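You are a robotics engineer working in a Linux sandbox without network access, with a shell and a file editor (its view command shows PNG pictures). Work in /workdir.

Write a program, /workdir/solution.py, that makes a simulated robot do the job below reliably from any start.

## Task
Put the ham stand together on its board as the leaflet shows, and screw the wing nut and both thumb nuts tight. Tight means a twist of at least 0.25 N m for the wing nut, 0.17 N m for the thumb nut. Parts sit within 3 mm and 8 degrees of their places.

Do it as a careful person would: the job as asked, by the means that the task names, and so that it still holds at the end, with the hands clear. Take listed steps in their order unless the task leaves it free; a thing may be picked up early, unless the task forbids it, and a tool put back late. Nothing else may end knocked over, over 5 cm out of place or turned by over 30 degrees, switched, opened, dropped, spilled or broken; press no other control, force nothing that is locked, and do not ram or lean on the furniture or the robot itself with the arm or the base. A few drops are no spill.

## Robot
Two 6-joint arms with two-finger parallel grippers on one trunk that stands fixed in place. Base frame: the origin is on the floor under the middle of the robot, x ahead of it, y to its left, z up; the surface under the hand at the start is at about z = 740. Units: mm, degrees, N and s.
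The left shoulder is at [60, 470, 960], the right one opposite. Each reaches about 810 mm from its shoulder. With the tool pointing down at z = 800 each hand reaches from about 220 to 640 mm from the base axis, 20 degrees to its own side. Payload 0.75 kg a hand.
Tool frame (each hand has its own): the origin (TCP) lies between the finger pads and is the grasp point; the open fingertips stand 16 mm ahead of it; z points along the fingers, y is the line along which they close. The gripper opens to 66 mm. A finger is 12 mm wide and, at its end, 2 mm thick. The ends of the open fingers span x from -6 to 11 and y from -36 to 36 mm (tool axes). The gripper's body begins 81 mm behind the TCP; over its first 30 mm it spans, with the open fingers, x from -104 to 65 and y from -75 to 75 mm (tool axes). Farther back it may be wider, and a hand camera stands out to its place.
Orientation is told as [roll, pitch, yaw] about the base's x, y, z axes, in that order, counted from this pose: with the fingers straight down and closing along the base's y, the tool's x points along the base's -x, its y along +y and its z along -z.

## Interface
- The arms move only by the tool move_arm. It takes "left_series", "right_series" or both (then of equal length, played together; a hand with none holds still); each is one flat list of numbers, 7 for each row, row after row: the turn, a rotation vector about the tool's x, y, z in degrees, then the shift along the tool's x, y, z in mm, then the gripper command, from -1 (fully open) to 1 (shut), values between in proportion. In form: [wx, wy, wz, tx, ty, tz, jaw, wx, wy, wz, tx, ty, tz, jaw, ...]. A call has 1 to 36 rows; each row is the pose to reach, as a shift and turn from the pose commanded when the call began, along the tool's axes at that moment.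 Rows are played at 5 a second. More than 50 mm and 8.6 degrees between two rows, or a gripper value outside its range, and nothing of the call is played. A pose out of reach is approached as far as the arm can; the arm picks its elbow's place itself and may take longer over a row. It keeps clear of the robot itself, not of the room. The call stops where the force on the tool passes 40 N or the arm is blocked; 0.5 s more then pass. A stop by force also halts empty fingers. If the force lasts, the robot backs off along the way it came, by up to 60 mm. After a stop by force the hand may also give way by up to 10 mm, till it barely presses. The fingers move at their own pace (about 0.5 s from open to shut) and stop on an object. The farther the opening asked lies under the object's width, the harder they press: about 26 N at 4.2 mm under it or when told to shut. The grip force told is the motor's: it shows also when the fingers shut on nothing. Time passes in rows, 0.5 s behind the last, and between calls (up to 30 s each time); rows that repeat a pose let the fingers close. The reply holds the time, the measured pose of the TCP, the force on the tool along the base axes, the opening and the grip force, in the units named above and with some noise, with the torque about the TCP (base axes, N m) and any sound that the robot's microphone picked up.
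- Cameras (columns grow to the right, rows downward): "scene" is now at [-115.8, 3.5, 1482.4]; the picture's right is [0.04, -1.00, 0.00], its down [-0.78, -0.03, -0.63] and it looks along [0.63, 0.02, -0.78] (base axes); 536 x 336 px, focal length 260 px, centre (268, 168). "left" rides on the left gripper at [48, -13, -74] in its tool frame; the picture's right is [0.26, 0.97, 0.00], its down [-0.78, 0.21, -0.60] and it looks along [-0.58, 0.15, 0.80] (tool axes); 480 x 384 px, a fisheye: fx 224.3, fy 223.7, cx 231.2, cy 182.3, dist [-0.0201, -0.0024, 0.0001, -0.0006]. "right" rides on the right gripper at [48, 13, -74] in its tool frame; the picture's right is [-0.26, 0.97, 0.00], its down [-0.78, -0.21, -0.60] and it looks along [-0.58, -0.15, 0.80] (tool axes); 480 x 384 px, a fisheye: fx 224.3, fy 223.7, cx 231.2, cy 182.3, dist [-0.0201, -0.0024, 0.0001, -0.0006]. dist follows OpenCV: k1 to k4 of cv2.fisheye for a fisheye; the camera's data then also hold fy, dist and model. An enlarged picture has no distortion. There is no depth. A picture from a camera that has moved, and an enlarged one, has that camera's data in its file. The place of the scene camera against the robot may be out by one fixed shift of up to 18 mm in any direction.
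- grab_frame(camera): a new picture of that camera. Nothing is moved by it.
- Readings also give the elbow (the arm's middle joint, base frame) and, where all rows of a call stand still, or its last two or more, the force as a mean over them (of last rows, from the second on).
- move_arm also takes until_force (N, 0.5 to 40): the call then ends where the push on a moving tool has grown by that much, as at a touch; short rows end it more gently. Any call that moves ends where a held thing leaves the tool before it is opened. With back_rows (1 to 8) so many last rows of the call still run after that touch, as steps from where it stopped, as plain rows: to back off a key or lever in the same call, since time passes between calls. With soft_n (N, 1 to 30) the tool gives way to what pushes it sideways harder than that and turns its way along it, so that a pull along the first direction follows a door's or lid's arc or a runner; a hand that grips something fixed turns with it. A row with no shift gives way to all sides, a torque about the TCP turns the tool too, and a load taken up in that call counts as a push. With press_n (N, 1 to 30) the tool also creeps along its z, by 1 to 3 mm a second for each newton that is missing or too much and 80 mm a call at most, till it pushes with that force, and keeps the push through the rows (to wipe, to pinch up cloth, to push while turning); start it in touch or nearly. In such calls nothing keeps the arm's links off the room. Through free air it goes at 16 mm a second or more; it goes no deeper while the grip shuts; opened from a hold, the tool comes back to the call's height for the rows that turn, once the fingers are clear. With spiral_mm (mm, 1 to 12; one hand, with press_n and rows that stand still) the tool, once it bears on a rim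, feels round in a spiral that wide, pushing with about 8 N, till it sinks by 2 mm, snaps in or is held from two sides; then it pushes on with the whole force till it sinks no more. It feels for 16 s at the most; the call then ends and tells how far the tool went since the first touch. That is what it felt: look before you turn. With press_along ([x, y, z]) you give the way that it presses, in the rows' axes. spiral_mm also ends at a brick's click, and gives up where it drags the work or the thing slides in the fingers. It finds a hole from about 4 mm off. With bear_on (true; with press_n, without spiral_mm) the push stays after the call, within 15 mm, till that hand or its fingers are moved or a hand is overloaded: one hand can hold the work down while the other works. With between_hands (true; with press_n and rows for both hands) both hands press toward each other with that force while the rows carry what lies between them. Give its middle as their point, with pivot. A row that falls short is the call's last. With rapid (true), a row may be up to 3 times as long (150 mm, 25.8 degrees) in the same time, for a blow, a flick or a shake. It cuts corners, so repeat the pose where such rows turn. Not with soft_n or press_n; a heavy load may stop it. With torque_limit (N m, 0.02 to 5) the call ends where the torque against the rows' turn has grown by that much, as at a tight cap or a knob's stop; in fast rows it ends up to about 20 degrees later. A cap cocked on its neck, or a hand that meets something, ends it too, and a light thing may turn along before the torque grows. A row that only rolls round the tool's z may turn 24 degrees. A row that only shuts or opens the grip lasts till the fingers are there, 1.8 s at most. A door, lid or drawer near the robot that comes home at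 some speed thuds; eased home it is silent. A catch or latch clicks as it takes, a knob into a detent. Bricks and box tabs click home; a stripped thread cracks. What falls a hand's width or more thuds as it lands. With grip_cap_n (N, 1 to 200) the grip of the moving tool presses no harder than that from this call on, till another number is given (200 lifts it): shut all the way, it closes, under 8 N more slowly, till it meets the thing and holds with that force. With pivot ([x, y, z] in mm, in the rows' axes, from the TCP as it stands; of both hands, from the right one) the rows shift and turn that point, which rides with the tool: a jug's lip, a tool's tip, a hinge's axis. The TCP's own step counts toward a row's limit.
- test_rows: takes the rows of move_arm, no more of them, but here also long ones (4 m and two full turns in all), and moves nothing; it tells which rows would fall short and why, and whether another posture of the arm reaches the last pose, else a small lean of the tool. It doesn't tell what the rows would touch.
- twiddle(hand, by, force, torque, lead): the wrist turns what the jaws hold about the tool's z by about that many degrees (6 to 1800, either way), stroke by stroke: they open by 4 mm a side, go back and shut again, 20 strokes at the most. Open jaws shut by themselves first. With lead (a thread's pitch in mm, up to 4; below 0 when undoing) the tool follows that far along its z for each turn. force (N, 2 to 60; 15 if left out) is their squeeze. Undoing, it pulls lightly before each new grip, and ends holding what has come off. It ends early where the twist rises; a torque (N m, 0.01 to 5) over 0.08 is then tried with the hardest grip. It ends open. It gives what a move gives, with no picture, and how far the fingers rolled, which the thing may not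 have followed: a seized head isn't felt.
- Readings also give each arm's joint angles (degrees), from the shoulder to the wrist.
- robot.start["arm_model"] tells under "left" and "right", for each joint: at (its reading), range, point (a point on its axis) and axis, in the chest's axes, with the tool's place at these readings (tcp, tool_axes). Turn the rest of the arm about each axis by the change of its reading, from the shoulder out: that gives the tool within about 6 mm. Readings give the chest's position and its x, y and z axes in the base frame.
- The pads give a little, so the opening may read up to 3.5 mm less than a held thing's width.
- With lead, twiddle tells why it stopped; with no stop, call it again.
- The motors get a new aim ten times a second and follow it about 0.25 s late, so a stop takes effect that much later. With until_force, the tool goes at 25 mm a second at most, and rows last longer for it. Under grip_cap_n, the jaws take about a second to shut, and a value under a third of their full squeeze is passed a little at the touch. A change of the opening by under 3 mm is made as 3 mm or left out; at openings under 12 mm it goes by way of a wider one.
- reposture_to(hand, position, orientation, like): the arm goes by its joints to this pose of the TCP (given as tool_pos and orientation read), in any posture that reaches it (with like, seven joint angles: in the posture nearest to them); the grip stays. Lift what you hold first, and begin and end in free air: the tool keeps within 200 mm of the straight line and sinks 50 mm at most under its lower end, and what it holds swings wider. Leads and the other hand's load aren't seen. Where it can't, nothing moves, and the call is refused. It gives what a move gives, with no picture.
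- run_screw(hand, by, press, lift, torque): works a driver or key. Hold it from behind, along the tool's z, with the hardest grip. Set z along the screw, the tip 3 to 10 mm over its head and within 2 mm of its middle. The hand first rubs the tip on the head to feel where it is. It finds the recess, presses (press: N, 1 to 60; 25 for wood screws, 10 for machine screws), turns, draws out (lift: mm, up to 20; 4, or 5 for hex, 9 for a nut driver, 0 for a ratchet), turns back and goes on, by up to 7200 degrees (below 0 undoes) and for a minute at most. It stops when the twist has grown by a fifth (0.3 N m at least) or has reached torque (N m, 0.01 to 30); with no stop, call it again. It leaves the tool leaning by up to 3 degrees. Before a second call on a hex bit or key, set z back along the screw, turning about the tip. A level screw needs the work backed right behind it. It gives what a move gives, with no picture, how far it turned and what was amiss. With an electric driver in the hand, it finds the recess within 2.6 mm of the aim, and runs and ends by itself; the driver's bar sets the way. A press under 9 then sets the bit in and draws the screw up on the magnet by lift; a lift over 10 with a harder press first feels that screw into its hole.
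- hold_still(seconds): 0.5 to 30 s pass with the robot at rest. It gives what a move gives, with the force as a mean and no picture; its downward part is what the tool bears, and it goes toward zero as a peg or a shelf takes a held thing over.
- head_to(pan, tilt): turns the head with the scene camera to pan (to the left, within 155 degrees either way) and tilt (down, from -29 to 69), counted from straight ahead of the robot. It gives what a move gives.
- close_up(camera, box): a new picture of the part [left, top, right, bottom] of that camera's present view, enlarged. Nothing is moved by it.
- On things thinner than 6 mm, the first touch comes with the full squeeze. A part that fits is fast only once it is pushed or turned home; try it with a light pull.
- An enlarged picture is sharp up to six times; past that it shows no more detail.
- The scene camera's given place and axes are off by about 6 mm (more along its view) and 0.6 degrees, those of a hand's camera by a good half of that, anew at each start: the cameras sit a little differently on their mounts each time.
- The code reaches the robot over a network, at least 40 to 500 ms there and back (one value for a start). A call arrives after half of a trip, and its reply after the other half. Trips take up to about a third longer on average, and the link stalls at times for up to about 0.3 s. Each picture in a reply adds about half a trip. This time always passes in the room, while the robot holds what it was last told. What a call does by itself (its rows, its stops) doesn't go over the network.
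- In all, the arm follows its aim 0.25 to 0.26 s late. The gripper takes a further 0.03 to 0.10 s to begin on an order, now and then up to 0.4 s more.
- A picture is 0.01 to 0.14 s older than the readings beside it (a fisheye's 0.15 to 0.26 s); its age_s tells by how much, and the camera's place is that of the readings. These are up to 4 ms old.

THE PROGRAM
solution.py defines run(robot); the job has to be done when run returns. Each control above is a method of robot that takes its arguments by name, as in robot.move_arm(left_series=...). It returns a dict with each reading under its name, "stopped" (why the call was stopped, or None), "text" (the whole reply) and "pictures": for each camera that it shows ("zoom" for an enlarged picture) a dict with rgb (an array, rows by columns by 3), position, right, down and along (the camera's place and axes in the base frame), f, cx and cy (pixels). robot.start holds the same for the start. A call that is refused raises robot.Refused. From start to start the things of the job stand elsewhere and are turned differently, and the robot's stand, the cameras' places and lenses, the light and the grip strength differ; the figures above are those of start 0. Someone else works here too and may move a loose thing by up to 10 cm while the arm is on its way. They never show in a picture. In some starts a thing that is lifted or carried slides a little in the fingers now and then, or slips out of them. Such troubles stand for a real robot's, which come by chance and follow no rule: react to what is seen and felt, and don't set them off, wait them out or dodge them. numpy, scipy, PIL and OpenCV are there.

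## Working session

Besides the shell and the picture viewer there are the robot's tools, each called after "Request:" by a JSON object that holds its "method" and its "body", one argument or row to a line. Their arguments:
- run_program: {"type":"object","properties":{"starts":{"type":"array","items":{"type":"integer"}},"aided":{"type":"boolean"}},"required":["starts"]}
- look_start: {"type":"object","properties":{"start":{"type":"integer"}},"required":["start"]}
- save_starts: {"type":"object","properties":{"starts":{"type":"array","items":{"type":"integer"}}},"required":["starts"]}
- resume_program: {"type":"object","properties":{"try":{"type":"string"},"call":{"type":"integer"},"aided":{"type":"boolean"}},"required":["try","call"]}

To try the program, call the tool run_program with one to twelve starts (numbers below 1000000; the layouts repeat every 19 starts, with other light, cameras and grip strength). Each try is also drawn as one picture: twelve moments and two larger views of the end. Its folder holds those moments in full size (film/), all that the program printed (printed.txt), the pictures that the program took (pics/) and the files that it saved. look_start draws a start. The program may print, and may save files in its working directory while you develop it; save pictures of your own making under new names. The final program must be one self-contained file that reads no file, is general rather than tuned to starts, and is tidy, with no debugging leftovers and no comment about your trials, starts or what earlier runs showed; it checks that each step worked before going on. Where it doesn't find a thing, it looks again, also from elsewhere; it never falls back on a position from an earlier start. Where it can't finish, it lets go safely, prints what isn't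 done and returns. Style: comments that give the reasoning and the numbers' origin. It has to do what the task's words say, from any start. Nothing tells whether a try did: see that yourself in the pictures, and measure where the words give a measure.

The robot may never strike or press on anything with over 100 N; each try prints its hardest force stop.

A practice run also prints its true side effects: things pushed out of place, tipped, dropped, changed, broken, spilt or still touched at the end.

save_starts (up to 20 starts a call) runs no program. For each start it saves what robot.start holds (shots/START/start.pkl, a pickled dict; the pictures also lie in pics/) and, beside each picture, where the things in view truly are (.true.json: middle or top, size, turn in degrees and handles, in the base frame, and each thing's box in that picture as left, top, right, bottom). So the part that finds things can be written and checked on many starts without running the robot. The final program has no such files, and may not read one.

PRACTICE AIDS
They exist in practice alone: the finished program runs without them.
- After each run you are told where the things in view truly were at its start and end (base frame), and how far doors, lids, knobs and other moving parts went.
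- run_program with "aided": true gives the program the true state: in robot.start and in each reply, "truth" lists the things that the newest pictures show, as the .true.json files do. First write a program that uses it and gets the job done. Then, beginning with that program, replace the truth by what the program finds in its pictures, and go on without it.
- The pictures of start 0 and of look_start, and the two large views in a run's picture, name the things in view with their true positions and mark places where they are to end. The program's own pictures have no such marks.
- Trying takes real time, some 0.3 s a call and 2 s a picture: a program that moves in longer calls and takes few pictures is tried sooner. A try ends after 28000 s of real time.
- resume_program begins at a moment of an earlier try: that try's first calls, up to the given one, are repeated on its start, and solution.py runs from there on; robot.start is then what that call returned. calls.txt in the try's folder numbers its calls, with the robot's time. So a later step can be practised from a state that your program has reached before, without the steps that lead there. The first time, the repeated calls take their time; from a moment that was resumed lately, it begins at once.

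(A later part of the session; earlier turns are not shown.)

```bash
cd /workdir; sed -n 1540,2010p solution.py
```

```text
    this distance; bearing turns the line of sight from the arm's own direction."""
    hand, options = room.hand, []
    ahead = np.arctan2(*(point - hand.shoulder)[1::-1])
    for turn, lean, stretch in itertools.product((0, -25, 25), (0, 15, 30, 45), (1, 1.3, 1.7, 2.2)):
        R = rot(UP * (ahead + (bearing + turn) * DEG)) @ DOWN @ rot((0, -lean * DEG, 0))
        # The point shows above the fingers in the picture, where they hide nothing.
        T = pose(point - R @ (hand.mount[:3, 3] + stretch * distance * np.array([-0.2, 0, 0.98])), R)
        options.append((strain(hand, T, 0) + abs(turn) / 25 + lean / 30 + 3 * (stretch - 1), T))
    for cost, T in sorted(options, key=lambda o: o[0]):
        if cost < np.inf and room.gaps(joint_angles(hand.shoulder, T), 46).min() > 45:
            return T
    return None


# ---------------------------------------------------------------------------
# Who takes what where. The thumb nuts are turned with an upright tool 260 mm over
# the table, which a hand can do only within about 510 mm of its shoulder. So the
# board is first drawn near one hand, and parts that it couldn't reach later are
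# passed over to its side.
# ---------------------------------------------------------------------------
AWKWARD = 7.0       # a Transfer that costs more has little room or reach to spare
LEEWAY = 4.0        # a part that is down can look so many mm too high
# M8 and M6: the pitch; how high over its seat a nut stands when the thread takes; the task's
# torque and half as much again; an opening that passes the nut; and where on the pads the nut
# is held: a round one rolls off their edge unless it is near their middle.
Thread = collections.namedtuple("Thread", "pitch length torque opening pad_x")
THREADS = {WING_NUT: Thread(1.25, 7.5, 0.38, 52, 0.0), THUMB_NUT: Thread(1.0, 5.2, 0.26, 44, 3.0)}


class Seat:
    """A part's place on the finished stand, in the board's axes. It goes onto base, whose pins or
    rim it meets entry mm above that place. There it has some play, in mm and in degrees of turn."""

    def __init__(self, base, x, y, z, yaw, entry, play):
        self.base, self.T, self.entry = base, flat(x, y, BOARD_TOP + z, yaw * DEG), entry
        self.play = spread(play[0], 0.15, 0.2, play[1])


class Layout:
    def __init__(self, table, hands):
        self.table, self.hands = table, hands
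        t = table
        self.seats = {      # in the leaflet's order
            t.cradle: Seat(t.board, PINS_X, 0, 0, 0, 15.7, (0.6, 1.0)),
            t.dish: Seat(t.board, RING_X, 0, 0, 0, 6.5, (1.0, 0.0)),
            t.upright: Seat(t.board, ROD_X, 0, 0, 0, 178, (0.7, 1.5)),
            t.arm: Seat(t.board, ROD_X + 15, 0, 140, 0, 38, (0.7, 1.5)),
            t.wing_nut: Seat(t.board, ROD_X, 0, 160, 0, 18, (0.15, 3.0)),
            t.yoke: Seat(t.arm, SOCKET_X, 0, 142, 0, 18, (0.5, 2.5)),
            t.bar: Seat(t.yoke, SOCKET_X, 0, 222, 90, 24, (0.6, 1.0)),
            t.nuts[0]: Seat(t.yoke, SOCKET_X, 36, 234, 0, 12, (0.15, 0.0)),
            t.nuts[1]: Seat(t.yoke, SOCKET_X, -36, 234, 0, 12, (0.15, 0.0)),
        }
        self.movable = [t.bar, t.wing_nut, *t.nuts]
        self.way = []       # the poses that the board is still to go through

    def seat_pose(self, thing, planned=False):
        """The place of a part: by the plan, or taken from what it goes onto as that really stands."""
        base = self.table.board if planned else self.seats[thing].base
        on_base = inv(self.seats[base].T) if base in self.seats else np.eye(4)
        return base.T @ on_base @ self.seats[thing].T

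    def offset(self, thing):
        return inv(self.seat_pose(thing)) @ thing.T

    def height(self, thing):
        """How far a part is over its place."""
        return self.offset(thing)[2, 3]

    def standoff(self, thing):
        """The same for the highest corner of its underside; infinite if it is beside its pins."""
        offset = self.offset(thing)
        return offset[2, 3] + thing.kind.radius * np.sin(tilt_of(offset)) if norm(offset[:2, 3]) < 8 else np.inf

    def is_on_pins(self, thing):
        return self.standoff(thing) < self.seats[thing].entry - 2

    def settle(self, thing, height=0.0):
        """Take a part to be on its seat, turned as it was last seen, give or take its play."""
        seat, turn = self.seats[thing], yaw_of(self.offset(thing))
        thing.put(inv(seat.base.T) @ self.seat_pose(thing) @ flat(z=height, yaw=turn), seat.play, seat.base)

    def bodies(self, *without):
        return [t for t in self.table.known if t not in without] + self.table.clutter + self.table.holder

    def nearest_hand(self, T):
        return min(self.hands, key=lambda h: norm(h.shoulder - T[:3, 3]))

    def plan_step(self, thing, source, turning=True):
        """The Transfer of a part to its seat, in the room as it will be at its turn."""
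        order = list(self.seats)
        earlier = order[:order.index(thing)]
        bodies = self.bodies(thing, *earlier) + [Body(self.seat_pose(t, planned=True), t.shape) for t in earlier]
        stance = stance_of(thing.kind, source)
        if is_fallen(source):   # the grips that would stand it up, with a level tool, are a last resort
            choices = [g.dearer(2 * AWKWARD) for g in stance.grips if thing.kind in (YOKE, UPRIGHT)]
        else:                   # a nut is started on its thread by the wrist, so it is held by its hub, straight from above
            choices = [g for g in stance.grips if thing.kind not in THREADS or (g.lean == 0 and 10 < g.width < 30)]
        targets = turned_variants(thing.kind, self.seat_pose(thing, planned=True))[:None if turning else 1]
        transfer = plan_transfer(self.hands, thing.shape, choices, source, targets, self.seats[thing].entry + HOVER, bodies)
        if transfer:
            transfer.to_seat = True
        return transfer

    def is_swept(self, thing, T):
        """Whether the board, on its way, would come too close to a thing at T."""
        points = carry(T, points_on_shape(thing.shape, 15))
        poses = self.board_sweep(self.way)
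        gaps = [self.table.board.shape.distance(carry(inv(B), points)).min() for B in poses]
        return min(gaps) < min(gaps[0] - 2, 20)

    def is_free(self, thing, T):
        """Whether a thing at T leaves room for the fingers and for the board's way."""
        points = carry(T, points_on_shape(thing.shape, 15))
        return not self.is_swept(thing, T) and all(
            b.shape.distance(carry(inv(b.T), points)).min() > 25 for b in self.bodies(thing, *self.table.trays))

    def is_on_board(self, thing):
        return self.table.ground(thing.T[None, :3, 3])[0] == TABLE_Z + BOARD_TOP

    def spots(self, thing, hands):
        """Free poses for a thing that these hands reach, the handiest first, no two close together."""
        places = self.table.free_places(min(thing.kind.radius, 40) + 8)
        reach = np.array([norm((places - hand.shoulder)[:, :2]) for hand in hands])
        cost = (np.maximum(0, abs(reach - 390) - 70) ** 2).sum(0) / 100 + 0.03 * norm(places - thing.T[:3, 3])
        tried, ahead = [], yaw_of(self.table.board.T)
        for k in np.argsort(cost):
            if len(tried) < (24 if is_fallen(thing.T) else 10) and reach[:, k].max() < 680 and all(norm(places[k] - other) > 35 for other in tried):
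                for yaw in (ahead + np.pi / 2, ahead) if thing.kind.period else (0,):
                    T = flat(*places[k], yaw)
                    if self.table.is_level(carry(T, thing.kind.corners)) and self.is_free(thing, T):
                        tried.append(places[k])
                        yield T

    def plan_to(self, thing, target):
        stance = stance_of(thing.kind, thing.T)
        targets = [T @ stance.release for T in turned_variants(thing.kind, target)]
        transfer = plan_transfer(self.hands, thing.shape, stance.grips, thing.T, targets, HOVER, self.bodies(thing))
        if transfer:
            transfer.rest = transfer.target @ inv(stance.release)
        return transfer

    def plan_grip(self, hand, thing, T):
        """How a hand would take a thing that lay at T."""
        return plan_transfer([hand], thing.shape, GRIPS[thing.kind], T, [T], HOVER, self.bodies(thing))

    def plan_move(self, thing, spots):
        """A cheap Transfer of a thing to one of the first spots that a hand can take it to."""
        plans = (self.plan_to(thing, T) for T in spots)
        return min(itertools.islice(filter(None, plans), 3), key=lambda p: p.cost, default=None)

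    def plan_hop(self, thing):
        """The next Transfer on a part's way to a place from which it can go to its seat."""
        def is_handy(T):
            step = self.plan_step(thing, T)
            return step is not None and step.cost < AWKWARD

        if is_fallen(thing.T):     # it is first stood up, close by
            return self.plan_move(thing, self.spots(thing, [self.nearest_hand(thing.T)]))
        taker = self.nearest_hand(self.seat_pose(thing, planned=True))
        if self.plan_grip(taker, thing, thing.T):
            return self.plan_move(thing, filter(is_handy, self.spots(thing, [taker])))
        # The other hand has to pass it over, mostly by the gap between the dish and the cradle.
        gap_spots = [self.table.board.T @ flat(GAP_X, y, BOARD_TOP, 90 * DEG)
                     for y in (-48, -22, 0, 22, 48) if abs(y) + thing.kind.radius < 72]
        pairs = [(self.plan_to(thing, T), self.plan_grip(taker, thing, T))
                 for T in gap_spots + list(self.spots(thing, self.hands))]
        return min(filter(all, pairs), key=lambda p: p[0].cost + p[1].cost, default=[None])[0]

    def board_sweep(self, way):
        poses = [self.table.board.T]
        for goal in way:
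            poses += [between(poses[-1], goal, share) for share in (0.2, 0.4, 0.6, 0.8, 1.0)]
        return poses

    def board_cost(self, x, y, yaw):
        """How awkward the rest of the job is with the board at these poses (arrays)."""
        def at(bx, by):
            return np.stack([x + bx * np.cos(yaw) - by * np.sin(yaw), y + bx * np.sin(yaw) + by * np.cos(yaw)], -1)

        def beyond(value, limit, scale):
            return (np.maximum(0, value - limit) / scale) ** 2

        t = self.table
        studs = np.min([np.maximum(*(norm(at(SOCKET_X, k) - h.shoulder[:2]) for k in (-36, 36))) for h in self.hands], 0)
        yoke = norm(at(SOCKET_X, 0) - self.nearest_hand(t.yoke.T).shoulder[:2])
        rod = norm(at(ROD_X, 0) - self.nearest_hand(t.upright.T).shoulder[:2])
        front = np.min([at(a, b)[..., 0] for a in (-220, 220) for b in (-75, 75)], 0)
        return (beyond(studs, 480, 12) + beyond(yoke, 640, 35) + beyond(rod, 680, 35)
                + beyond(-front, -t.edge - 8, 12) + beyond(-front, -205, 12))

    def plan_board(self, fixed=None):
        """Choose where the board goes, and a way there past all but the small parts that can be moved."""
        board = self.table.board
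        self.movable = [t for t in self.movable if t is not fixed]
        now = np.array([*board.T[:2, 3], yaw_of(board.T)])
        steps = np.mgrid[-300:41:8, -160:161:8, -40:41:4].reshape(3, -1).T * (1, 1, DEG)
        cost = self.board_cost(*(now + steps).T) + norm(steps * (1, 1, 300)) / 150
        self.way = []
        if self.board_cost(*now) < 2:
            return
        points = np.vstack([carry(b.T, points_on_shape(b.shape, 12)) for b in self.bodies(board, *self.movable)])
        points = points[points[:, 2] < TABLE_Z + 30]

        def room(T):
            return (abs(carry(inv(T), points)[:, :2]) - (220, 75)).max(1).min()

        needed = min(8.0, room(board.T) - 1)
        for step in steps[np.argsort(cost)]:
            goal = flat(*now[:2] + step[:2], TABLE_Z, now[2] + step[2])
            if room(goal) > 10:
                for turned in (None, 1, 0):     # straight there, or first toward the robot
                    way = [goal] if turned is None else [flat(goal[0, 3], now[1], TABLE_Z, now[2] + turned * step[2]), goal]
                    if all(room(T) > needed for T in self.board_sweep(way)):
                        self.way = way
                        return

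    def plan_drag(self):
        """The two hands' Transfers for the next leg of the board's way, or None.
        A pin creeps along the pads under a steady pull, so the jaws close along its way."""
        board, goal = self.table.board, self.way[0]
        rod_hand, pair = self.nearest_hand(board.T @ flat(ROD_X)), []
        for hand in self.hands:
            x, choices = (ROD_X, ROD_GRIPS) if hand is rod_hand else (PINS_X, PIN_GRIPS)
            way = carry(inv(board.T) @ goal, (x, 0, 0)) - (x, 0, 0)
            choices = [g.dearer(12 * (1 - abs(g.pose[:3, 1] @ way) / norm(way))) for g in choices]
            pair.append(plan_transfer([hand], board.shape, choices, board.T, [goal], 0, self.bodies(board)))
        return pair if all(pair) else None


# ---------------------------------------------------------------------------
# Looking: enlarged pictures of just what matters, fitted into the belief
# ---------------------------------------------------------------------------
FAIR = 0.55     # the least support that counts as seeing a thing; a clear view gives 0.7 to 1


class Eyes:
    """Takes the pictures. Like a Hand it has a side, a camera and a lens: the scene camera's."""
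    side = "scene"

    def __init__(self, robot, table, hands):
        self.robot, self.table, self.hands, self.belief = robot, table, hands, table.belief
        robot.head_to(pan=0, tilt=52)
        picture = robot.grab_frame(camera="scene")["pictures"]["scene"]
        self.camera = Frame(self.belief, camera_pose(picture), spread(12, 12, 0.6, 0.6))
        self.lens = View(picture, self.camera)

    def enlarge(self, source, low, high):
        box = np.r_[np.maximum(np.floor(low), 0), np.minimum(np.ceil(high), source.lens.size)]
        picture = self.robot.close_up(camera=source.side, box=[int(x) for x in box])["pictures"]["zoom"]
        if source is not self:      # the picture tells the newest reading of the arm
            source.take_reading(camera_pose(picture) @ inv(source.mount))
        return picture

    def survey(self):
        """The whole table, stitched from six enlarged pictures."""
        whole = self.robot.grab_frame(camera="scene")["pictures"]["scene"]
        grid = table_grid(20).reshape(-1, 3)
        uv = np.clip(self.lens.project(np.vstack([grid, grid[grid[:, 0] < 580] + 170 * UP])), 0, self.lens.size)
        us, vs = (np.linspace(uv[:, k].min(), uv[:, k].max(), n + 1) for k, n in ((0, 3), (1, 2)))
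        tiles = [self.enlarge(self, (us[i] - 2, vs[j] - 2), (us[i + 1] + 2, vs[j + 1] + 2))
                 for i in range(3) for j in range(2)]
        return View(stitch(whole, tiles), self.camera)

    def zoom(self, source, points, margin):
        """A list with one view of these points and so many mm about them; empty if they are out of sight."""
        lens = source.lens
        uv = lens.project(np.reshape(points, (-1, 1, 3)) + margin * np.vstack([np.eye(3), -np.eye(3)])).reshape(-1, 2)
        if lens.contains(uv).mean() < 0.2:
            return []
        uv = np.clip(uv, 0, lens.size)
        shape = lens.size if source is self else np.full(2, lens.size.min())
        size = shape * np.clip((np.ptp(uv, axis=0) / shape).max(), 1 / 6, 1)    # sharp up to six times
        low = np.clip((uv.min(0) + uv.max(0) - size) / 2, 0, lens.size - size)
        return [View(self.enlarge(source, low, low + size), source.camera)]

    def blockers(self):
        return self.table.known + self.table.holder + [body for hand in self.hands for body in hand.bodies()]

    def exposure(self, source, thing):
        return exposure(source.lens, thing, [body for body in self.blockers() if body is not thing])

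    def see(self, views, things, least=FAIR, blockers=None):
        """Learn from views if they show the things where the belief allows them to be.
        Returns the support, or 0 if they don't show."""
        before = self.belief.save()
        support = fit_edges(self.belief, views, things, blockers or self.blockers())
        if support < least:
            self.belief.restore(before)
            return 0.0
        return support

    def insist(self, views, things, allow, guesses, good=0.72):
        """See the things after allow(guess) has let them move, with ever bolder guesses until one
        fits well. A bolder one has to do clearly better to be kept. Returns the best support."""
        before = self.belief.save()
        best, kept = 0.0, before
        for guess in guesses:
            allow(guess)
            support = self.see(views, things)
            if support > best + 0.06:
                best, kept = support, self.belief.save()
            self.belief.restore(before)
            if support > good:
                break
        self.belief.restore(kept)
        return best

    def outline(self, thing):
        return carry(thing.T, thing.kind.corners)

    def look_at(self, source, thing):
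        """Whether a loose thing is still about where it was; if so, its pose is sharpened."""
        margin = 8 + 3 * thing.doubt(source.camera, thing.middle)
        moves = [(0.3, 0.05, 0.05, 0.5), (4, 1, 2, 10)] + [(5, 7, 9, 8)] * int(is_fallen(thing.T))
        return self.insist(self.zoom(source, self.outline(thing), margin), [thing], lambda move: thing.jostle(*move), moves)

    def find(self, source, view, thing, tints):
        """Search a wide view for a thing. Of what looks like it there, a closer look picks the best.
        One that has been carried may have toppled; among so many more poses, a match counts for less."""
        thing.found, best = False, FAIR
        kept = before = self.belief.save()
        arm = [] if source is self else source.bodies()
        falls = [stance.T for stance in FALLS[thing.kind] if thing.origin is not None]
        for poses, handicap, enough in [([], 0.0, 0.85 if falls else 0.7)] + [(falls, 0.07, 0.9)] * bool(falls):
            self.belief.restore(before)
            for _ in itertools.islice(self.table.matches(view, thing, tints, arm, poses), 5):
                thing.jostle(*((2, 4, 6, 3) if poses else (0.7, 0.2, 0.3, 0)))
                support = self.see(self.zoom(source, self.outline(thing), 12), [thing], blockers=self.blockers() + [thing])
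                merit = support * min(1.0, 0.3 + self.exposure(source, thing)) - handicap
                if merit > best:
                    best, kept = merit + 0.02, self.belief.save()
                if best > enough:
                    break
            if best > enough:
                break
        self.belief.restore(kept)
        thing.found = kept is not before
        return thing.found

    def learn_mount(self, hand):
        """Find where the hand's camera sits against the fingers, from a narrow and a wide opening."""
        if hand.fingers.doubt(hand.camera, hand.T[:3, 3]) < 0.7:
            return
        for opening in (60, 20, 60):
            hand.opening = opening
            hand.release()
            hand.fingers.shape, hand.fingers.name = fingertips_shape(hand.width), "fingers"
            points = carry(hand.T, np.vstack(hand.fingers.shape.corners))
            views = self.zoom(hand, points, 2 + 3 * hand.fingers.doubt(hand.camera, hand.T[:3, 3]))
            self.see(views, [hand.fingers], 0.7, [hand.fingers])


# ---------------------------------------------------------------------------
# The job
# ---------------------------------------------------------------------------
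WRIST_SWING = 120   # degrees either way; beyond, the gripper's bracket comes under the forearm


class Job:
    def __init__(self, robot):
        self.robot, self.belief = robot, Belief()
        self.hands = [Hand(robot, self.belief, side) for side in ("left", "right")]
        self.table = Table(self.belief)
        self.layout = Layout(self.table, self.hands)
        self.eyes = Eyes(robot, self.table, self.hands)
        self.oriented = False
        self.stand = [self.table.board]     # the board and what is on it so far
        self.slack = None                   # the newest of those parts, until it is down or tight
        self.turns = collections.Counter()  # how far each nut has been screwed on
        self.hops = collections.Counter()   # how often each part has been moved about
        self.refits = collections.Counter() # how often each was taken again to get it down
        self.misses = collections.Counter() # how often a hand didn't see a part where it was expected
        self.sought = set()                 # parts that the hands have looked for
        self.ready = set()                  # parts that can go to their seats from where they lie

    # --- Getting about ---
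    def other(self, hand):
        return self.hands[hand is self.hands[0]]

    def room(self, hand):
        load = carry(hand.held.value, points_on_shape(hand.held.shape, 12)) if hand.held else None
        bodies = self.layout.bodies(hand.held) + self.other(hand).bodies()
        return Room(hand, bodies, max(hand.width, 0 if hand.shut else hand.opening), load)

    def travel(self, hand, goal):
        target = joint_angles(hand.shoulder, goal)
        for lift in (0, 45):    # out of a tight place the way may lead straight up
            if lift:
                hand.lift(lift)
            room = self.room(hand)
            for margin, scatter in ((18, 0), (15, 60), (6, 0), (6, 100)) if room.gaps(target).min() > 0 else ():
                way = room.route(hand.true_q, target, margin, scatter)
                if way:
                    return hand.follow(way)
        raise Trouble(f"the {hand.side} hand finds no free way")

    def park(self, hand):
        """Out of the other hand's way and of the scene camera's view."""
        goal = pose((250, 560 * hand.sign, 1100), DOWN)
        if gap(hand.T, goal)[0] > 50:
            self.travel(hand, goal)

    # --- Finding ---
    def get_bearings(self):
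        table = self.table
        unknown = Shape()
        unknown.box((150, 900), (-700, 700), (TABLE_Z, TABLE_Z + ROD_TOP + 10))     # all that the table may hold
        table.clutter = [Body(np.eye(4), unknown)]
        view, tints = self.take_stock()
        if not table.board.found:
            self.search(table.board)
        for hand in self.hands:
            self.introduce(hand)
        table.map_ground(view, tints)
        self.layout.plan_board()
        self.oriented = True

    def take_stock(self):
        """With the hands out of the way, check every thing and find those that have moved."""
        table = self.table
        for hand in self.hands:
            self.park(hand)
        view = self.eyes.survey()
        tints = table.tints(view)
        loose = [t for t in table.things if t.parent is None]
        for thing in loose:
            if thing.found and not self.eyes.look_at(self.eyes, thing):
                thing.found = self.eyes.exposure(self.eyes, thing) < 0.3     # behind the stand it may well be there
        lost = [t for t in loose if not t.found]
        for thing in lost:
            if thing.kind.is_small:             # the leaflet's print could pass for it
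                table.map_ground(view, tints)
            if self.misses[thing] % 3 < 2:      # if the hand keeps missing what the head finds, let it search
                self.eyes.find(self.eyes, view, thing, tints)
        table.map_ground(view, tints)
        if lost:
            self.ready.clear()
        if table.board in lost and self.oriented and len(self.stand) == 1:
            self.layout.plan_board()
        return view, tints

    def search(self, thing):
        """Go over the table with the hands' cameras, beginning where the thing was last seen."""
        points = [np.array([x, y, TABLE_Z]) for x in (290, 500) for y in range(-500, 501, 200)]
        for point in sorted(points, key=lambda p: norm(p - thing.T[:3, 3])):
            hand = self.layout.nearest_hand(pose(point))
            self.park(self.other(hand))
            goal = vantage(self.room(hand), point, 260)
            if goal is not None:
                self.travel(hand, goal)
                for view in self.eyes.zoom(hand, point, max(150, thing.kind.radius)):
                    if self.eyes.find(hand, view, thing, self.table.tints(view)):
                        return
        raise Trouble(f"the {thing.name} is nowhere to be seen")

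    def introduce(self, hand):
        """Let a hand learn its camera's mount and, from the board, its joints' errors.
        The first looks are from the board's side, where its edges stand well apart."""
        board = self.table.board
        end = min((-110, 90), key=lambda x: norm(carry(board.T, (x, 0, 0)) - hand.shoulder))
        for x, distance, bearing in ((RING_X, 280, 0), (end, 240, 35), (end, 240, -35)):
            point = carry(board.T, (x, 0, BOARD_TOP))
            goal = vantage(self.room(hand), point, distance, bearing * hand.sign)
            if goal is not None:
                self.travel(hand, goal)
                self.eyes.learn_mount(hand)
                self.eyes.insist(self.eyes.zoom(hand, point, 170), self.stand, hand.mistrust, (0, 0.4), good=0.8)
        hand.trusted = True
        self.park(hand)
```

```bash
cd /workdir; sed -n 2010,2524p solution.py
```

```text
    def draw_near(self, thing):
        """Bring the nearest hand's camera over a thing. Returns that hand."""
        hand = self.layout.nearest_hand(thing.T)
        goal = vantage(self.room(hand), thing.middle, 150)
        if goal is not None:
            self.travel(hand, goal)
        return hand

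    def miss(self, thing):
        """A hand's camera doesn't show a thing where it was expected: it has to be found anew."""
        self.misses[thing] += 1
        thing.found = thing in self.stand
        raise Trouble(f"the {thing.name} is out of sight")

    # --- Taking and setting down ---
    def close_in(self, hand, thing, grip, look):
        """Bring the open fingers about a thing, guided by look(), and shut them."""
        def behold():
            if not look():
                self.miss(thing)

        hand.shunned.append(grip.onto(thing.T))     # until the grip has worked
        hand.opening = grip.opening
        self.travel(hand, shifted(grip.onto(thing.T), UP * (grip.rise + LOOK_HEIGHT)))
        behold()
        hand.arrive(shifted(grip.onto(thing.T), UP * grip.rise), 10, tolerance=2.5, tries=2)
        for tolerance in (1.4, 1.7, 2.0, 2.5, 3.5):
            behold()
            if hand.miss(grip.onto(thing.T)) < tolerance:
                break
            hand.arrive(grip.onto(thing.T), grip.rise, tolerance=1.2, tries=3)
        else:
            raise Trouble(f"the hand doesn't get to the {thing.name}")
        hand.grip()
        if not -5 < hand.width - grip.width < 2.5:
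            raise Trouble(f"the grip on the {thing.name} failed")
        hand.shunned.pop()

    def take(self, thing, transfer):
        """Get hold of a thing with the hand and the grip of this Transfer."""
        hand, grip = transfer.hand, transfer.grip
        self.close_in(hand, thing, grip, lambda: self.eyes.look_at(hand, thing))
        # The jaws centre the thing and square it up; along the pads it stays where it was.
        contact = pose(grip.contact)
        off = inv(hand.T @ contact) @ thing.T @ grip.pose @ contact
        off = pose(off[:3, 3] * (1, 0, 1), rot(rotvec(off) * (0, 1, 0)))
        thing.put(contact @ off @ inv(grip.pose @ contact), np.zeros(6), hand)
        thing.loosen(np.r_[1.0, 0.4, 1.0, np.radians([1.2, 1.5, 1.2])], contact)
        hand.held, hand.transfer = thing, transfer

    def fetch(self, thing, transfer):
        hand = transfer.hand
        self.park(self.other(hand))
        self.take(thing, transfer)
        self.ready.discard(thing)
        if transfer.to_seat:    # of the ways that it can lie on its seat, the planned one now counts as unturned
            turn = -yaw_of(inv(self.layout.seat_pose(thing, planned=True)) @ transfer.target)
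            thing.turn(turn)
            transfer.turn(turn)
        if thing.kind is YOKE and thing.origin is None:
            self.table.holder = [Body(thing.T, holder_shape(), veil=-1.0)]
        thing.origin = thing.T
        hand.lift(35)
        self.check_load(hand)

    def check_load(self, hand, views=None):
        """See how the held thing lies; it can slide along the pads and turn between them."""
        thing, contact = hand.held, pose(hand.transfer.grip.contact)
        if not views and self.eyes.exposure(hand, thing) < 0.1:     # behind the fingers, only the opening tells of it
            return
        still, loose = np.array([(0.5, 0.03, 0.5, 0.1, 0.8, 0.2), (4, 0.3, 4, 3, 7, 3)]) * np.repeat((1, DEG), 3)

        def allow(guess):
            sigma, slide, turn = guess
            thing.value = contact @ pose(R=rot((0, turn * DEG, 0))) @ inv(contact) @ thing.value @ flat(z=slide)
            thing.loosen(sigma, contact)

        slides = [s for s in (0, -12, 12, -24, 24, -36, 36) if abs(s) < thing.kind.height / 2]
        guesses = [(still, 0, 0)] + [(loose, slide, turn) for turn in (0, -18, 18) for slide in slides]
        if not self.eyes.insist(views or self.eyes.zoom(hand, self.eyes.outline(thing), 18), [thing], allow, guesses):
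            raise Trouble(f"the {thing.name} isn't in the hand as it should be")

    def let_go(self, hand, parent=None):
        hand.relax()    # or the push would drive the fingertips into the ground
        thing, hand.held = hand.held, None
        thing.ride(parent)
        thing.loosen(spread(1.0, 1.0, 1.0, 1.5 * bool(thing.kind.period)))
        hand.release()
        if abs(hand.T[2, 1]) > 0.5:     # one finger lies under the thing and would tip it over
            hand.glide(hand.T @ pose(UP * -20), 8.0)
        hand.lift(max(hand.transfer.grip.rise, self.eyes.outline(thing)[:, 2].max() - hand.T[2, 3] + FINGERTIP) + 15)

    def set_down(self, hand):
        thing, target = hand.held, hand.transfer.target

        def tool_at(height):
            return shifted(target, UP * height) @ inv(thing.value)

        self.travel(hand, tool_at(35))
        with contextlib.suppress(Trouble):      # unseen, it can still be set down by feel
            self.check_load(hand)
        hand.arrive(tool_at(10), 12, tolerance=3, tries=2)
        hand.touch_down(thing.T[2, 3] - target[2, 3])
        self.let_go(hand)
        thing.put(hand.transfer.rest, np.zeros(6))
        thing.jostle(6, 0.4, 0.2, 4)
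        if not self.eyes.look_at(hand, thing):
            raise Trouble(f"the {thing.name} isn't where it was put")

    def drag_board(self):
        board, layout = self.table.board, self.layout
        pair = layout.plan_drag()
        if pair is None:
            raise Trouble("the board can't be taken")
        for transfer in pair:
            hand, grip = transfer.hand, transfer.grip
            self.close_in(hand, board, grip, lambda: self.look_at_stand(hand, carry(board.T @ grip.pose, grip.contact), 80))
        holds = {hand: inv(board.T) @ hand.T for hand in self.hands}
        poses = [between(board.T, layout.way[0], share) for share in np.linspace(0, 1, 17)[1:]]
        try:
            play_together({hand: hand.aims_along([hand.joints_for(T @ hold) for T in poses])
                           for hand, hold in holds.items()}, 16.0)
            layout.way.pop(0)
        except Stopped:
            pass    # a pin got away: what is left of this leg is done with a new grip
        # The board now lies where the two grips have got to.
        was, now = (np.array([T[:3, 3] for T in ends]) for ends in (holds.values(), [h.T for h in self.hands]))
        turn = flat(yaw=np.arctan2(*(now[1] - now[0])[1::-1]) - np.arctan2(*(was[1] - was[0])[1::-1]))
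        board.value = shifted(turn, np.r_[(now - carry(turn, was)).mean(0)[:2], TABLE_Z])
        board.loosen(spread(7, 0.2, 0.05, 2))
        for transfer in pair:
            hand = transfer.hand
            hand.glide(hand.T)      # ease the pull off before letting go
            hand.release()
        for transfer in pair:
            transfer.hand.lift(35)
            self.look_at_stand(transfer.hand, carry(board.T @ transfer.grip.pose, transfer.grip.contact), 120)
        self.look_at_stand(self.eyes, board.T[:3, 3], 230)
        if not layout.way:      # the board has left room behind it
            self.take_stock()

    # --- Putting parts on the stand ---
    def look_at_stand(self, source, point, radius):
        return self.see_stand(self.eyes.zoom(source, point, radius))

    def see_stand(self, views):
        """The board slides under a light touch, with all that is on it, and the parts shift in their play."""
        def allow(share):
            self.table.board.loosen(spread(5, 0.2, 0.05, 2) * share ** 2)
            for thing in self.stand[1:]:
                thing.loosen(self.layout.seats[thing].play * share)

        return self.eyes.insist(views, self.stand, allow, (0.2, 1.0))

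    def watch(self, hand):
        """See the held part against its seat, from the hand and from the head."""
        thing = hand.held
        entry = self.layout.seats[thing].entry
        points = np.vstack([self.eyes.outline(thing), carry(self.layout.seat_pose(thing), np.outer([entry, min(0, entry - 50)], UP))])
        near, far = self.eyes.zoom(hand, points, 35), self.eyes.zoom(self.eyes, points, 20)
        stand_shows = any([self.see_stand(near), self.see_stand(far)])
        self.check_load(hand, near + far)
        if not stand_shows:
            raise Trouble("the stand is out of sight")

    def tool_for(self, thing, height):
        return self.layout.seat_pose(thing) @ pose(UP * height) @ inv(thing.value)

    def line_up(self, hand, aside):
        """Bring the held part to rest 3 mm over its pins, true to about half of what their taper catches."""
        thing = hand.held
        entry, tolerance = self.layout.seats[thing].entry, 0.7 if thing.kind in THREADS else 1.0
        for attempt in range(7):
            self.watch(hand)
            goal = shifted(self.tool_for(thing, entry + 3), aside)
            if hand.miss(goal) < tolerance + 0.1 * attempt:
                return
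            hand.arrive(goal, HOVER - 3, tolerance=0.8 * tolerance)

    def bring(self, hand):
        """Carry the held part over its seat."""
        thing = hand.held
        seat = self.layout.seats[thing]
        if thing.kind in THREADS:       # wound back, for a whole first stroke
            seat.T = seat.T @ flat(yaw=joint_angles(hand.shoulder, self.tool_for(thing, seat.entry))[5] + WRIST_SWING * DEG)
        if thing.kind in (ARM, BAR):    # these hide their seats from the hand's camera: look from beside first
            self.travel(hand, self.tool_for(thing, seat.entry + HOVER + 10) @ pose((0, -60 * hand.sign, 0)))
            self.watch(hand)
        self.travel(hand, self.tool_for(thing, seat.entry + HOVER))

    def enter(self, hand):
        """Get the held part onto its pins. If it lands on their tips, try a little to each side."""
        thing, layout = hand.held, self.layout
        entry = layout.seats[thing].entry
        for aside in [(0, 0, 0)] * 2 + ring_of(1.4, 0)[::2]:
            self.line_up(hand, aside)
            hand.sink(layout.height(thing) - entry + 8, 3.0)
            self.watch(hand)
            if layout.height(thing) < entry - 2.5:
                return
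            hand.lift(HOVER)
        raise Trouble(f"the {thing.name} doesn't go on")

    def lower(self, hand):
        """Slide the held part down to its seat, or a nut to its thread. A pin's tip catches in the
        hole when the part is pushed aside; it comes free when the hand eases off."""
        thing, layout = hand.held, self.layout
        rest = THREADS[thing.kind].length if thing.kind in THREADS else 0.0
        for _ in range(8):
            if layout.height(thing) < rest + 12:
                break
            try:
                hand.glide(self.tool_for(thing, max(rest + 7, layout.height(thing) - 60)), 5.0, until_force=8)
            except Stopped:
                hand.relax()
                hand.lift(4)
            self.watch(hand)
        for attempt in range(3):
            if attempt:
                hand.relax()
                hand.lift(4)
                if not layout.is_on_pins(thing):
                    hand.lift(HOVER)
                    self.enter(hand)
            hand.touch_down(np.clip(layout.height(thing) - rest, 0, 12))
            self.watch(hand)
            if layout.height(thing) < rest + LEEWAY:    # a last bit it slides by itself, once the hand is off
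                return

    def fit(self, hand):
        """Put the held part on its seat and let go of it."""
        thing, layout = hand.held, self.layout
        if not layout.is_on_pins(thing):
            self.bring(hand)
            self.enter(hand)
        try:
            self.lower(hand)
            if thing.kind in THREADS:       # half a turn under the push takes the thread
                hand.roll(180, 8.0, pivot=thing.value[0, 3], torque_limit=0.15)
        except Trouble:     # on its pins a part must not be carried off: it is let go and looked at
            if layout.height(thing) > layout.seats[thing].entry - 2:
                raise
        self.stand.append(thing)
        self.slack = thing
        self.let_go(hand, layout.seats[thing].base)
        if not any([self.inspect(source, thing) for source in (hand, self.eyes)]):
            raise Trouble(f"the {thing.name} doesn't show on its seat")

    def finish(self, thing):
        """The newest part on the stand is down, or is a nut to be screwed on, or has to be taken again.
        One that is on its pins and has been pushed down more than once may look a little higher."""
        layout = self.layout
        on_pins = layout.is_on_pins(thing) or self.turns[thing] > 1
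        if on_pins and thing.kind in THREADS:
            self.shake()
            return self.tighten(thing)
        if on_pins and layout.standoff(thing) < LEEWAY + 1.5 * self.refits[thing]:
            self.slack = None
            return self.shake()
        transfer = layout.plan_step(thing, thing.T, turning=False)
        if transfer is None or self.refits[thing] > 3:
            raise Trouble(f"the {thing.name} doesn't go down")
        self.park(self.other(transfer.hand))
        self.take(thing, transfer)
        self.refits[thing] += 1
        self.stand.remove(thing)
        self.slack = None
        if not on_pins:
            transfer.hand.lift(max(5.0, layout.seats[thing].entry + HOVER - layout.height(thing)))

    def inspect(self, source, thing):
        """Whether a part shows on the stand: where it is believed to be, on its seat, or askew on that."""
        def allow(sigma):
            if sigma:
                self.layout.settle(thing)
                thing.loosen(spread(*sigma))

        views = self.eyes.zoom(source, self.eyes.outline(thing), 35)
        self.see_stand(views)
        return self.eyes.insist(views, [thing], allow, (None, (0.5, 2, 1, 0), (0.5, 10, 1, 0), (5, 6, 6, 0)), good=0.76)

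    def shake(self):
        """After a push on the stand, all its parts lie somewhere in their play."""
        height = self.slack and np.clip(self.layout.height(self.slack), 0, self.layout.seats[self.slack].entry)
        for thing in self.stand[1:]:
            self.layout.settle(thing, height if thing is self.slack else 0.0)
        if self.slack:
            self.slack.loosen(spread(0, 1.0, 0, 10 * bool(self.slack.kind.period)))
        self.table.board.loosen(spread(1.0, 0, 0, 0.3))

    # --- Screwing the nuts down ---
    def turning_pose(self, hand, nut):
        """The tool about the nut and wound back, the fingertips 6 mm over the nut's seat: they clear
        that, and reach the nut all the way down. The wings lie between the fingers."""
        T = self.layout.seat_pose(nut) @ flat(z=6 + FINGERTIP, yaw=yaw_of(self.layout.offset(nut))) @ pose(R=DOWN)
        wound = joint_angles(hand.shoulder, T)[5] + WRIST_SWING * DEG
        return T @ flat(yaw=-wound + (wound % nut.kind.period if nut.kind.period else 0)) @ flat(-THREADS[nut.kind].pad_x)

    def wind_back(self, hand, nut):
        """Open the jaws, turn them back, and bring them true to the nut as it is seen."""
        hand.relax()
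        hand.release()
        for attempt in range(4):
            goal = self.turning_pose(hand, nut)
            off, turn = goal[:3, 3] - hand.T[:3, 3], (hand.joints_for(goal)[5] - hand.q[5]) / DEG
            if attempt and norm(off) < 2.0 and abs(turn) < 6:
                return
            if abs(turn) > 6:   # the rolling shakes the joints loose, so they follow even a small shift
                hand.roll(turn, shift=off)
            else:
                hand.arrive(goal, 6, tolerance=1.2)
                hand.relax()
            if not self.look_at_stand(hand, nut.middle, 55):
                raise Trouble(f"the {nut.name} is out of sight")

    def stroke(self, hand, nut, slow):
        """Turn the nut until the wrist is at its end or the twist rises; True on the latter.
        A quick stroke overshoots its limit, so that is set low."""
        thread, start = THREADS[nut.kind], hand.q[5]
        pace = 3.0 if slow else 8.0 if thread.pad_x else 23.0
        hand.grip()
        if self.layout.height(nut) > thread.length - 0.5:   # the thread may not have taken yet
            hand.sink(3, 3.0)
        met = hand.roll(min(WRIST_SWING - start / DEG, 30 * pace), pace, pivot=thread.pad_x,
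                        torque_limit=thread.torque if slow else 0.12)
        turned = hand.q[5] - start
        self.turns[nut] += turned / (2 * np.pi)
        nut.value = nut.value @ flat(z=-thread.pitch * turned / (2 * np.pi), yaw=-turned)
        self.shake()
        return met

    def tighten(self, nut):
        hand, thread, rise = self.layout.nearest_hand(nut.T), THREADS[nut.kind], nut.kind.height + 15
        hand.opening = thread.opening
        self.travel(hand, shifted(self.turning_pose(hand, nut), UP * rise))
        self.look_at_stand(hand, nut.middle, 55)
        hand.arrive(self.turning_pose(hand, nut), rise, tolerance=1.2)
        slow, due = False, thread.length / thread.pitch
        for _ in range(22):     # twice what the thread's length takes
            self.wind_back(hand, nut)
            met = self.stroke(hand, nut, slow)
            # A weak grip may slip on the seated nut just short of the limit, still well over the task's torque.
            if slow and (met or self.turns[nut] > due + 2 and self.layout.height(nut) < 2.5):
                break
            slow = met
        else:
            raise Trouble(f"the {nut.name} doesn't get tight")
        hand.relax()
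        hand.release()
        hand.lift(rise)
        self.inspect(hand, nut)
        if self.layout.height(nut) > 2.5 and self.turns[nut] < 0.6 * due:
            raise Trouble(f"the {nut.name} binds above its seat")
        self.slack = None
        self.shake()

    def square_up(self):
        """Tightening twists the yoke to the end of its play, which carries the nuts some 3 mm
        aside. A pinch on the bar, with the jaws square to the board, turns it back."""
        yoke, bar = self.table.yoke, self.table.bar
        for _ in range(2):
            twist = yaw_of(inv(self.layout.seat_pose(yoke, planned=True)) @ yoke.T)
            choices = grips([(0, 0, 7)], np.subtract(ACROSS, twist / DEG), 20, SLIGHT, 4.5, 24)
            transfer = plan_transfer(self.hands, bar.shape, choices, bar.T, [bar.T], 0, self.layout.bodies(bar))
            if abs(twist) < 2 * DEG or transfer is None:
                return
            hand = transfer.hand
            self.close_in(hand, bar, transfer.grip, lambda: self.look_at_stand(hand, bar.middle, 70))
            hand.relax()
            hand.release()
            hand.lift(transfer.grip.rise + 20)
            yoke.value = yoke.value @ flat(yaw=-twist)
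            self.shake()
            self.look_at_stand(hand, bar.middle, 70)

    # --- The order of work ---
    @property
    def waiting(self):
        return [t for t in self.layout.seats if t not in self.stand]

    def advance(self):
        """Do the next thing that is to be done."""
        if not self.oriented:
            return self.get_bearings()
        for hand in self.hands:
            if hand.held:
                return self.fit(hand) if hand.transfer.to_seat else self.set_down(hand)
            if not hand.trusted:
                return self.introduce(hand)
        if self.slack:
            return self.finish(self.slack)
        for thing in self.waiting:      # what isn't found could be in the way
            if not thing.found and (thing is self.waiting[0] or thing not in self.sought):
                self.sought.add(thing)
                return self.search(thing)
        if self.layout.way:
            return self.move_board()
        # Once the yoke is up, an arm can hardly reach across the stand: the last parts are passed over before.
        for thing in self.waiting if self.waiting[0] is self.table.yoke else self.waiting[:1]:
            transfer = thing.found and thing not in self.ready and self.plan_detour(thing)
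            if transfer:
                self.hops[thing] += 1
                return self.fetch(thing, transfer)
        thing = self.waiting[0]
        transfer = self.layout.plan_step(thing, thing.T)
        if transfer is None and thing in self.ready:    # things have shifted since it was judged
            return self.ready.clear()
        if transfer is None:
            if not self.eyes.look_at(self.draw_near(thing), thing):     # from close by it may prove to lie otherwise
                self.miss(thing)
            raise Trouble(f"no hand can take the {thing.name} to its place")
        self.fetch(thing, transfer)

    def move_board(self):
        layout = self.layout
        for thing in self.waiting:
            if thing.found and layout.is_swept(thing, thing.T):
                transfer = layout.plan_move(thing, layout.spots(thing, [layout.nearest_hand(thing.T)]))
                return self.fetch(thing, transfer) if transfer else layout.plan_board(fixed=thing)
        self.drag_board()

    def plan_detour(self, thing):
        """A Transfer to a handier place, if the part can't well go to its seat from where it lies."""
        layout = self.layout
        step = None if layout.is_on_board(thing) else layout.plan_step(thing, thing.T)
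        if (step is None or step.cost > AWKWARD + 3) and self.hops[thing] < 6:
            hop = layout.plan_hop(thing)
            if hop and (step is None or hop.cost < step.cost - 2):
                return hop
        if step:
            self.ready.add(thing)
        return None

    def get_clear(self):
        """Ease off, let go of all but a carried part, and rise a little."""
        for hand in self.hands:
            hand.relax()
            if hand.held and hand.width < hand.transfer.grip.width - 6:     # it has slipped out
                self.lose(hand.held)
                hand.held = None
            if hand.shut and not hand.held:
                hand.release()
            if hand.T[2, 3] < 1060:
                hand.lift(30)

    def recover(self):
        """After a trouble: get clear, and see how things stand."""
        self.get_clear()
        for hand in self.hands:
            if hand.held:
                transfer = hand.transfer
                transfer.troubles += 1
                if transfer.troubles == 2 and hand.held.kind is not YOKE:   # begin anew, with another grip
                    transfer.send_back(hand.held)
                    hand.shunned.append(transfer.grip.onto(transfer.target))
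                    hand.trusted = False
        if self.oriented:
            self.take_stock()
            last = self.stand[-1]
            if len(self.stand) > 1 and not (self.inspect(self.eyes, last) or self.inspect(self.draw_near(last), last)):
                self.lose(self.stand.pop())
                self.slack = None

    def lose(self, thing):
        thing.put(thing.T, np.zeros(6))
        thing.found = False
        self.turns[thing] = 0

    def withdraw(self):
        """Put back what a hand still holds, and take both hands away."""
        for hand in self.hands:
            for attempt in range(3):
                with contextlib.suppress(Trouble, self.robot.Refused):
                    if attempt or hand.shut:
                        self.get_clear()
                    if hand.held:
                        hand.transfer.send_back(hand.held)
                        self.set_down(hand)
                    self.park(hand)
                    break

    def report(self):
        """Hold each part against the task's measures, as far as the head's camera can tell."""
        faults = [f"the {thing.name} isn't on the stand" for thing in self.waiting]
        for thing in self.stand[1:]:
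            if thing is self.slack:
                faults.append(f"the {thing.name} isn't {'tight' if thing.kind in THREADS else 'down'}")
            elif thing.kind not in THREADS:     # the other nuts were felt to be tight
                seen = self.inspect(self.eyes, thing)
                offset = self.layout.offset(thing)
                mm, degrees = gap(offset, flat(yaw=0 if thing.kind.period else yaw_of(offset)))
                if not seen or mm > 3 or degrees > 8:
                    faults.append(f"the {thing.name} doesn't show in its place")
        print("Not done: " + "; ".join(faults) if faults else "The ham stand is put together and its nuts are tight.")


def run(robot):
    job = Job(robot)
    troubles, troubled = collections.Counter(), False     # counted by how far the job had got
    while (job.waiting or job.slack) and max(troubles.values(), default=0) < 6:
        try:
            if troubled:
                job.recover()
            troubled = False
            job.advance()
        except (Trouble, robot.Refused) as trouble:
            print("Trouble:", trouble)
            troubles[len(job.stand), job.slack] += 1
            troubled = True
    if not (job.waiting or job.slack):
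        with contextlib.suppress(Trouble, robot.Refused):
            job.square_up()
    job.withdraw()
    job.report()
```

```bash
cd /workdir; sed -n 60,80p runs/038_start128/calls.txt | cut -c1-260; ls runs/038_start128 | head -30; cat dev/lg.sh; grep -n "" runs/038_start128/log.txt | sed -n 1,70p | cut -c1-200
```

```text
60 106.3 s move_arm
61 109.8 s move_arm
62 113.2 s move_arm
63 113.4 s close_up
64 115.0 s move_arm
65 121.3 s move_arm
66 121.4 s close_up
67 124.2 s move_arm
68 124.3 s close_up
69 127.5 s move_arm
70 130.7 s move_arm
71 130.9 s close_up
72 132.4 s move_arm
73 135.4 s move_arm
74 136.2 s move_arm
75 137.6 s move_arm
76 138.5 s move_arm
77 139.7 s move_arm
78 141.6 s move_arm
79 141.8 s close_up
80 144.1 s move_arm
calls.txt
ck_s1.pkl
ck_s10.pkl
ck_s10a.pkl
ck_s2.pkl
ck_s2a.pkl
ck_s3.pkl
ck_s3a.pkl
ck_s4.pkl
ck_s4a.pkl
ck_s5.pkl
ck_s5a.pkl
ck_s6.pkl
ck_s6a.pkl
ck_s7.pkl
ck_s7a.pkl
ck_s8.pkl
ck_s8a.pkl
ck_s9.pkl
ck_s9a.pkl
ck_t221.pkl
ck_t246.pkl
ck_t602.pkl
ck_t708.pkl
film
film.png
log.txt
pics
printed.txt
solution.py
#!/bin/bash
# lg.sh run from-pattern [exclude] : compact log
awk -v p="$2" 'f||$0~p{f=1;print}' /workdir/runs/$1/log.txt | grep -E '^ *[0-9]+ +[0-9.]+ +[0-9]+ ' | grep -Ev "${3:-@@@}" | sed -E "s/^ *([0-9]+) +[0-9.]+ +[0-9]+ +/\1 /; s/\[ +/[/g; s/ +/ /g; s/ \]/]/g; s/'(name|centre|yaw|tilt|foot_top_z)': //g; s/\.0([],])/\1/g; s/ None$//" | cut -c1-${W:-150}
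1:   2    1.2     3     travel left [ 250.  560. 1100.] via 0 18
2:   3    7.3     9     travel right [ 250. -560. 1100.] via 0 18
3:  11   12.2    27     find board 0.91 6
4:  12   12.2    32       v1 scene 0.94 board:426:0.94 moved [0.37 0.06]
5:  12   12.2    32     found board True [432. -54. 740.]
6:  12   12.2    34     find tray 1.00 6
7:  13   12.2    36       v2 scene 0.99 tray:62:0.99 moved [0.23 0.18]
8:  13   12.2    36     found tray True [ 399. -421.  740.]
9:  13   12.2    37     find tray 0.99 6
10:  14   12.2    40       v3 scene 0.93 tray:62:0.93 moved [0.86 0.29]
11:  14   12.2    40     found tray True [411. 313. 740.]
12:  14   12.2    42     find upright 0.94 6
13:  15   12.2    46       v4 scene 0.97 upright:167:0.97 moved [0.14 0.1 ]
14:  15   12.2    46     found upright True [443. 400. 746.]
15:  15   12.2    47     find arm 0.96 6
16:  16   12.2    49       v5 scene 0.97 arm:209:0.97 moved [0.35 0.06]
17:  16   12.2    49     found arm True [363. 324. 746.]
18:  16   12.2    49     find dish 0.63 4
19:  17   12.2    51       v6 scene 0.96 dish:140:0.96 moved [0.62 0.36]
20:  17   12.2    51     found dish True [460. 240. 746.]
21:  17   12.2    54     find cradle 0.83 6
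22:  18   12.2    58       v7 scene 0.83 cradle:195:0.83 moved [0.14 0.21]
23:  18   12.2    58     found cradle True [ 561. -447.  740.]
24:  18   12.2    69     find yoke 0.78 6
25:  19   12.2    74       v8 scene 0.86 yoke:167:0.86 moved [0.38 0.03]
26:  19   12.2    74     found yoke True [ 433. -345.  748.]
27:  19   12.2    78     find clamp bar 0.91 6
28:  20   12.2    82       v9 scene 0.93 clamp bar:100:0.93 moved [0.41 0.15]
29:  20   12.2    82     found clamp bar True [ 339. -370.  746.]
30:  20   12.2   102     find wing nut 0.72 6
31:  21   12.2   109       v10 scene 0.66 wing nut:63:0.66 moved [0.41 0.69]
32:  21   12.2   109     find wing nut 0.67 6
33:  22   12.2   111       v11 scene 0.62 wing nut:59:0.62 moved [0.43 0.75]
34:  22   12.2   111     find wing nut 0.65 6
35:  23   12.2   113       v12 scene 0.58 wing nut:59:0.58 moved [0.46 0.61]
36:  23   12.2   126     find wing nut 0.59 40
37:  24   12.2   130       v13 scene 0.59 wing nut:57:0.59 moved [0.98 1.26]
38:  24   12.2   130     find wing nut 0.56 40
39:  25   12.2   132       v14 scene 0.32 wing nut:31:0.32 moved [0.55 0.68]
40:  25   12.2   132     found wing nut True [467. 310. 746.]
41:  25   12.2   136     find thumb nut 0.96 6
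42:  26   12.2   138       v15 scene 0.87 thumb nut:51:0.87 moved [0.67 0.07]
43:  26   12.2   138     found thumb nut True [ 343. -512.  746.]
44:  26   12.2   140     find thumb nut 0.93 1
45:  27   12.2   143       v16 scene 0.95 thumb nut:47:0.95 moved [0.48 0.04]
46:  27   12.2   143     found thumb nut True [ 396. -481.  746.]
47:  27   12.2   143     travel left [408.  -6. 961.] via 0 18
48:  30   49.8   153       v17 left 1.00 fingers:62:1.00 moved [4.67 0.39]
49:  32   51.4   157       v18 left 1.00 fingers:162:1.00 moved [0.2  0.31]
50:  34   53.0   160       v19 left 1.00 fingers:86:1.00 moved [0.03 0.04]
51:  35   53.0   162       v20 left 0.89 board:258:0.89 moved [11.75  2.34]
52:  35   53.0   162     travel left [414.  55. 925.] via 0 18
53:  37   56.3   167       v21 left 0.88 board:200:0.88 moved [0.54 0.52]
54:  37   56.3   167     travel left [462.  77. 925.] via 0 18
55:  39   60.4   174       v22 left 0.83 board:206:0.83 moved [2.16 0.2 ]
56:  39   60.4   174     travel left [ 250.  560. 1100.] via 0 18
57:  40   65.8   180     travel right [ 404. -117.  961.] via 0 18
58:  43   72.3   190       v23 right 1.00 fingers:72:1.00 moved [10.03  0.23]
59:  45   74.0   193       v24 right 1.00 fingers:156:1.00 moved [0.05 0.05]
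60:  47   75.8   196       v25 right 1.00 fingers:76:1.00 moved [0.02 0.03]
61:  48   75.8   198       v26 right 0.96 board:250:0.96 moved [13.64  3.21]
62:  48   75.8   198     travel right [ 329. -188.  909.] via 0 18
63:  50   80.2   204       v27 right 0.89 board:241:0.89 moved [5.5  0.45]
64:  50   80.2   204     travel right [ 416. -183. 1001.] via 1 18
65:  52   85.5   213       v28 right 0.97 board:221:0.97 moved [2.57 0.25]
66:  52   85.5   213     travel right [ 250. -560. 1100.] via 0 18
67:  53   90.9   218   ground 222.00 board [428.6 -58.7 739.8] 77.58
68:  54   90.9   219   TRUTH board [433.0, -58.0, 844.0] 78.00
69:  54   90.9   219   checkpoint s1 54
70:  54   90.9   220   drag [(15, 6.6), (55, 8.0)] [425. -59. 740.] 49.58
```

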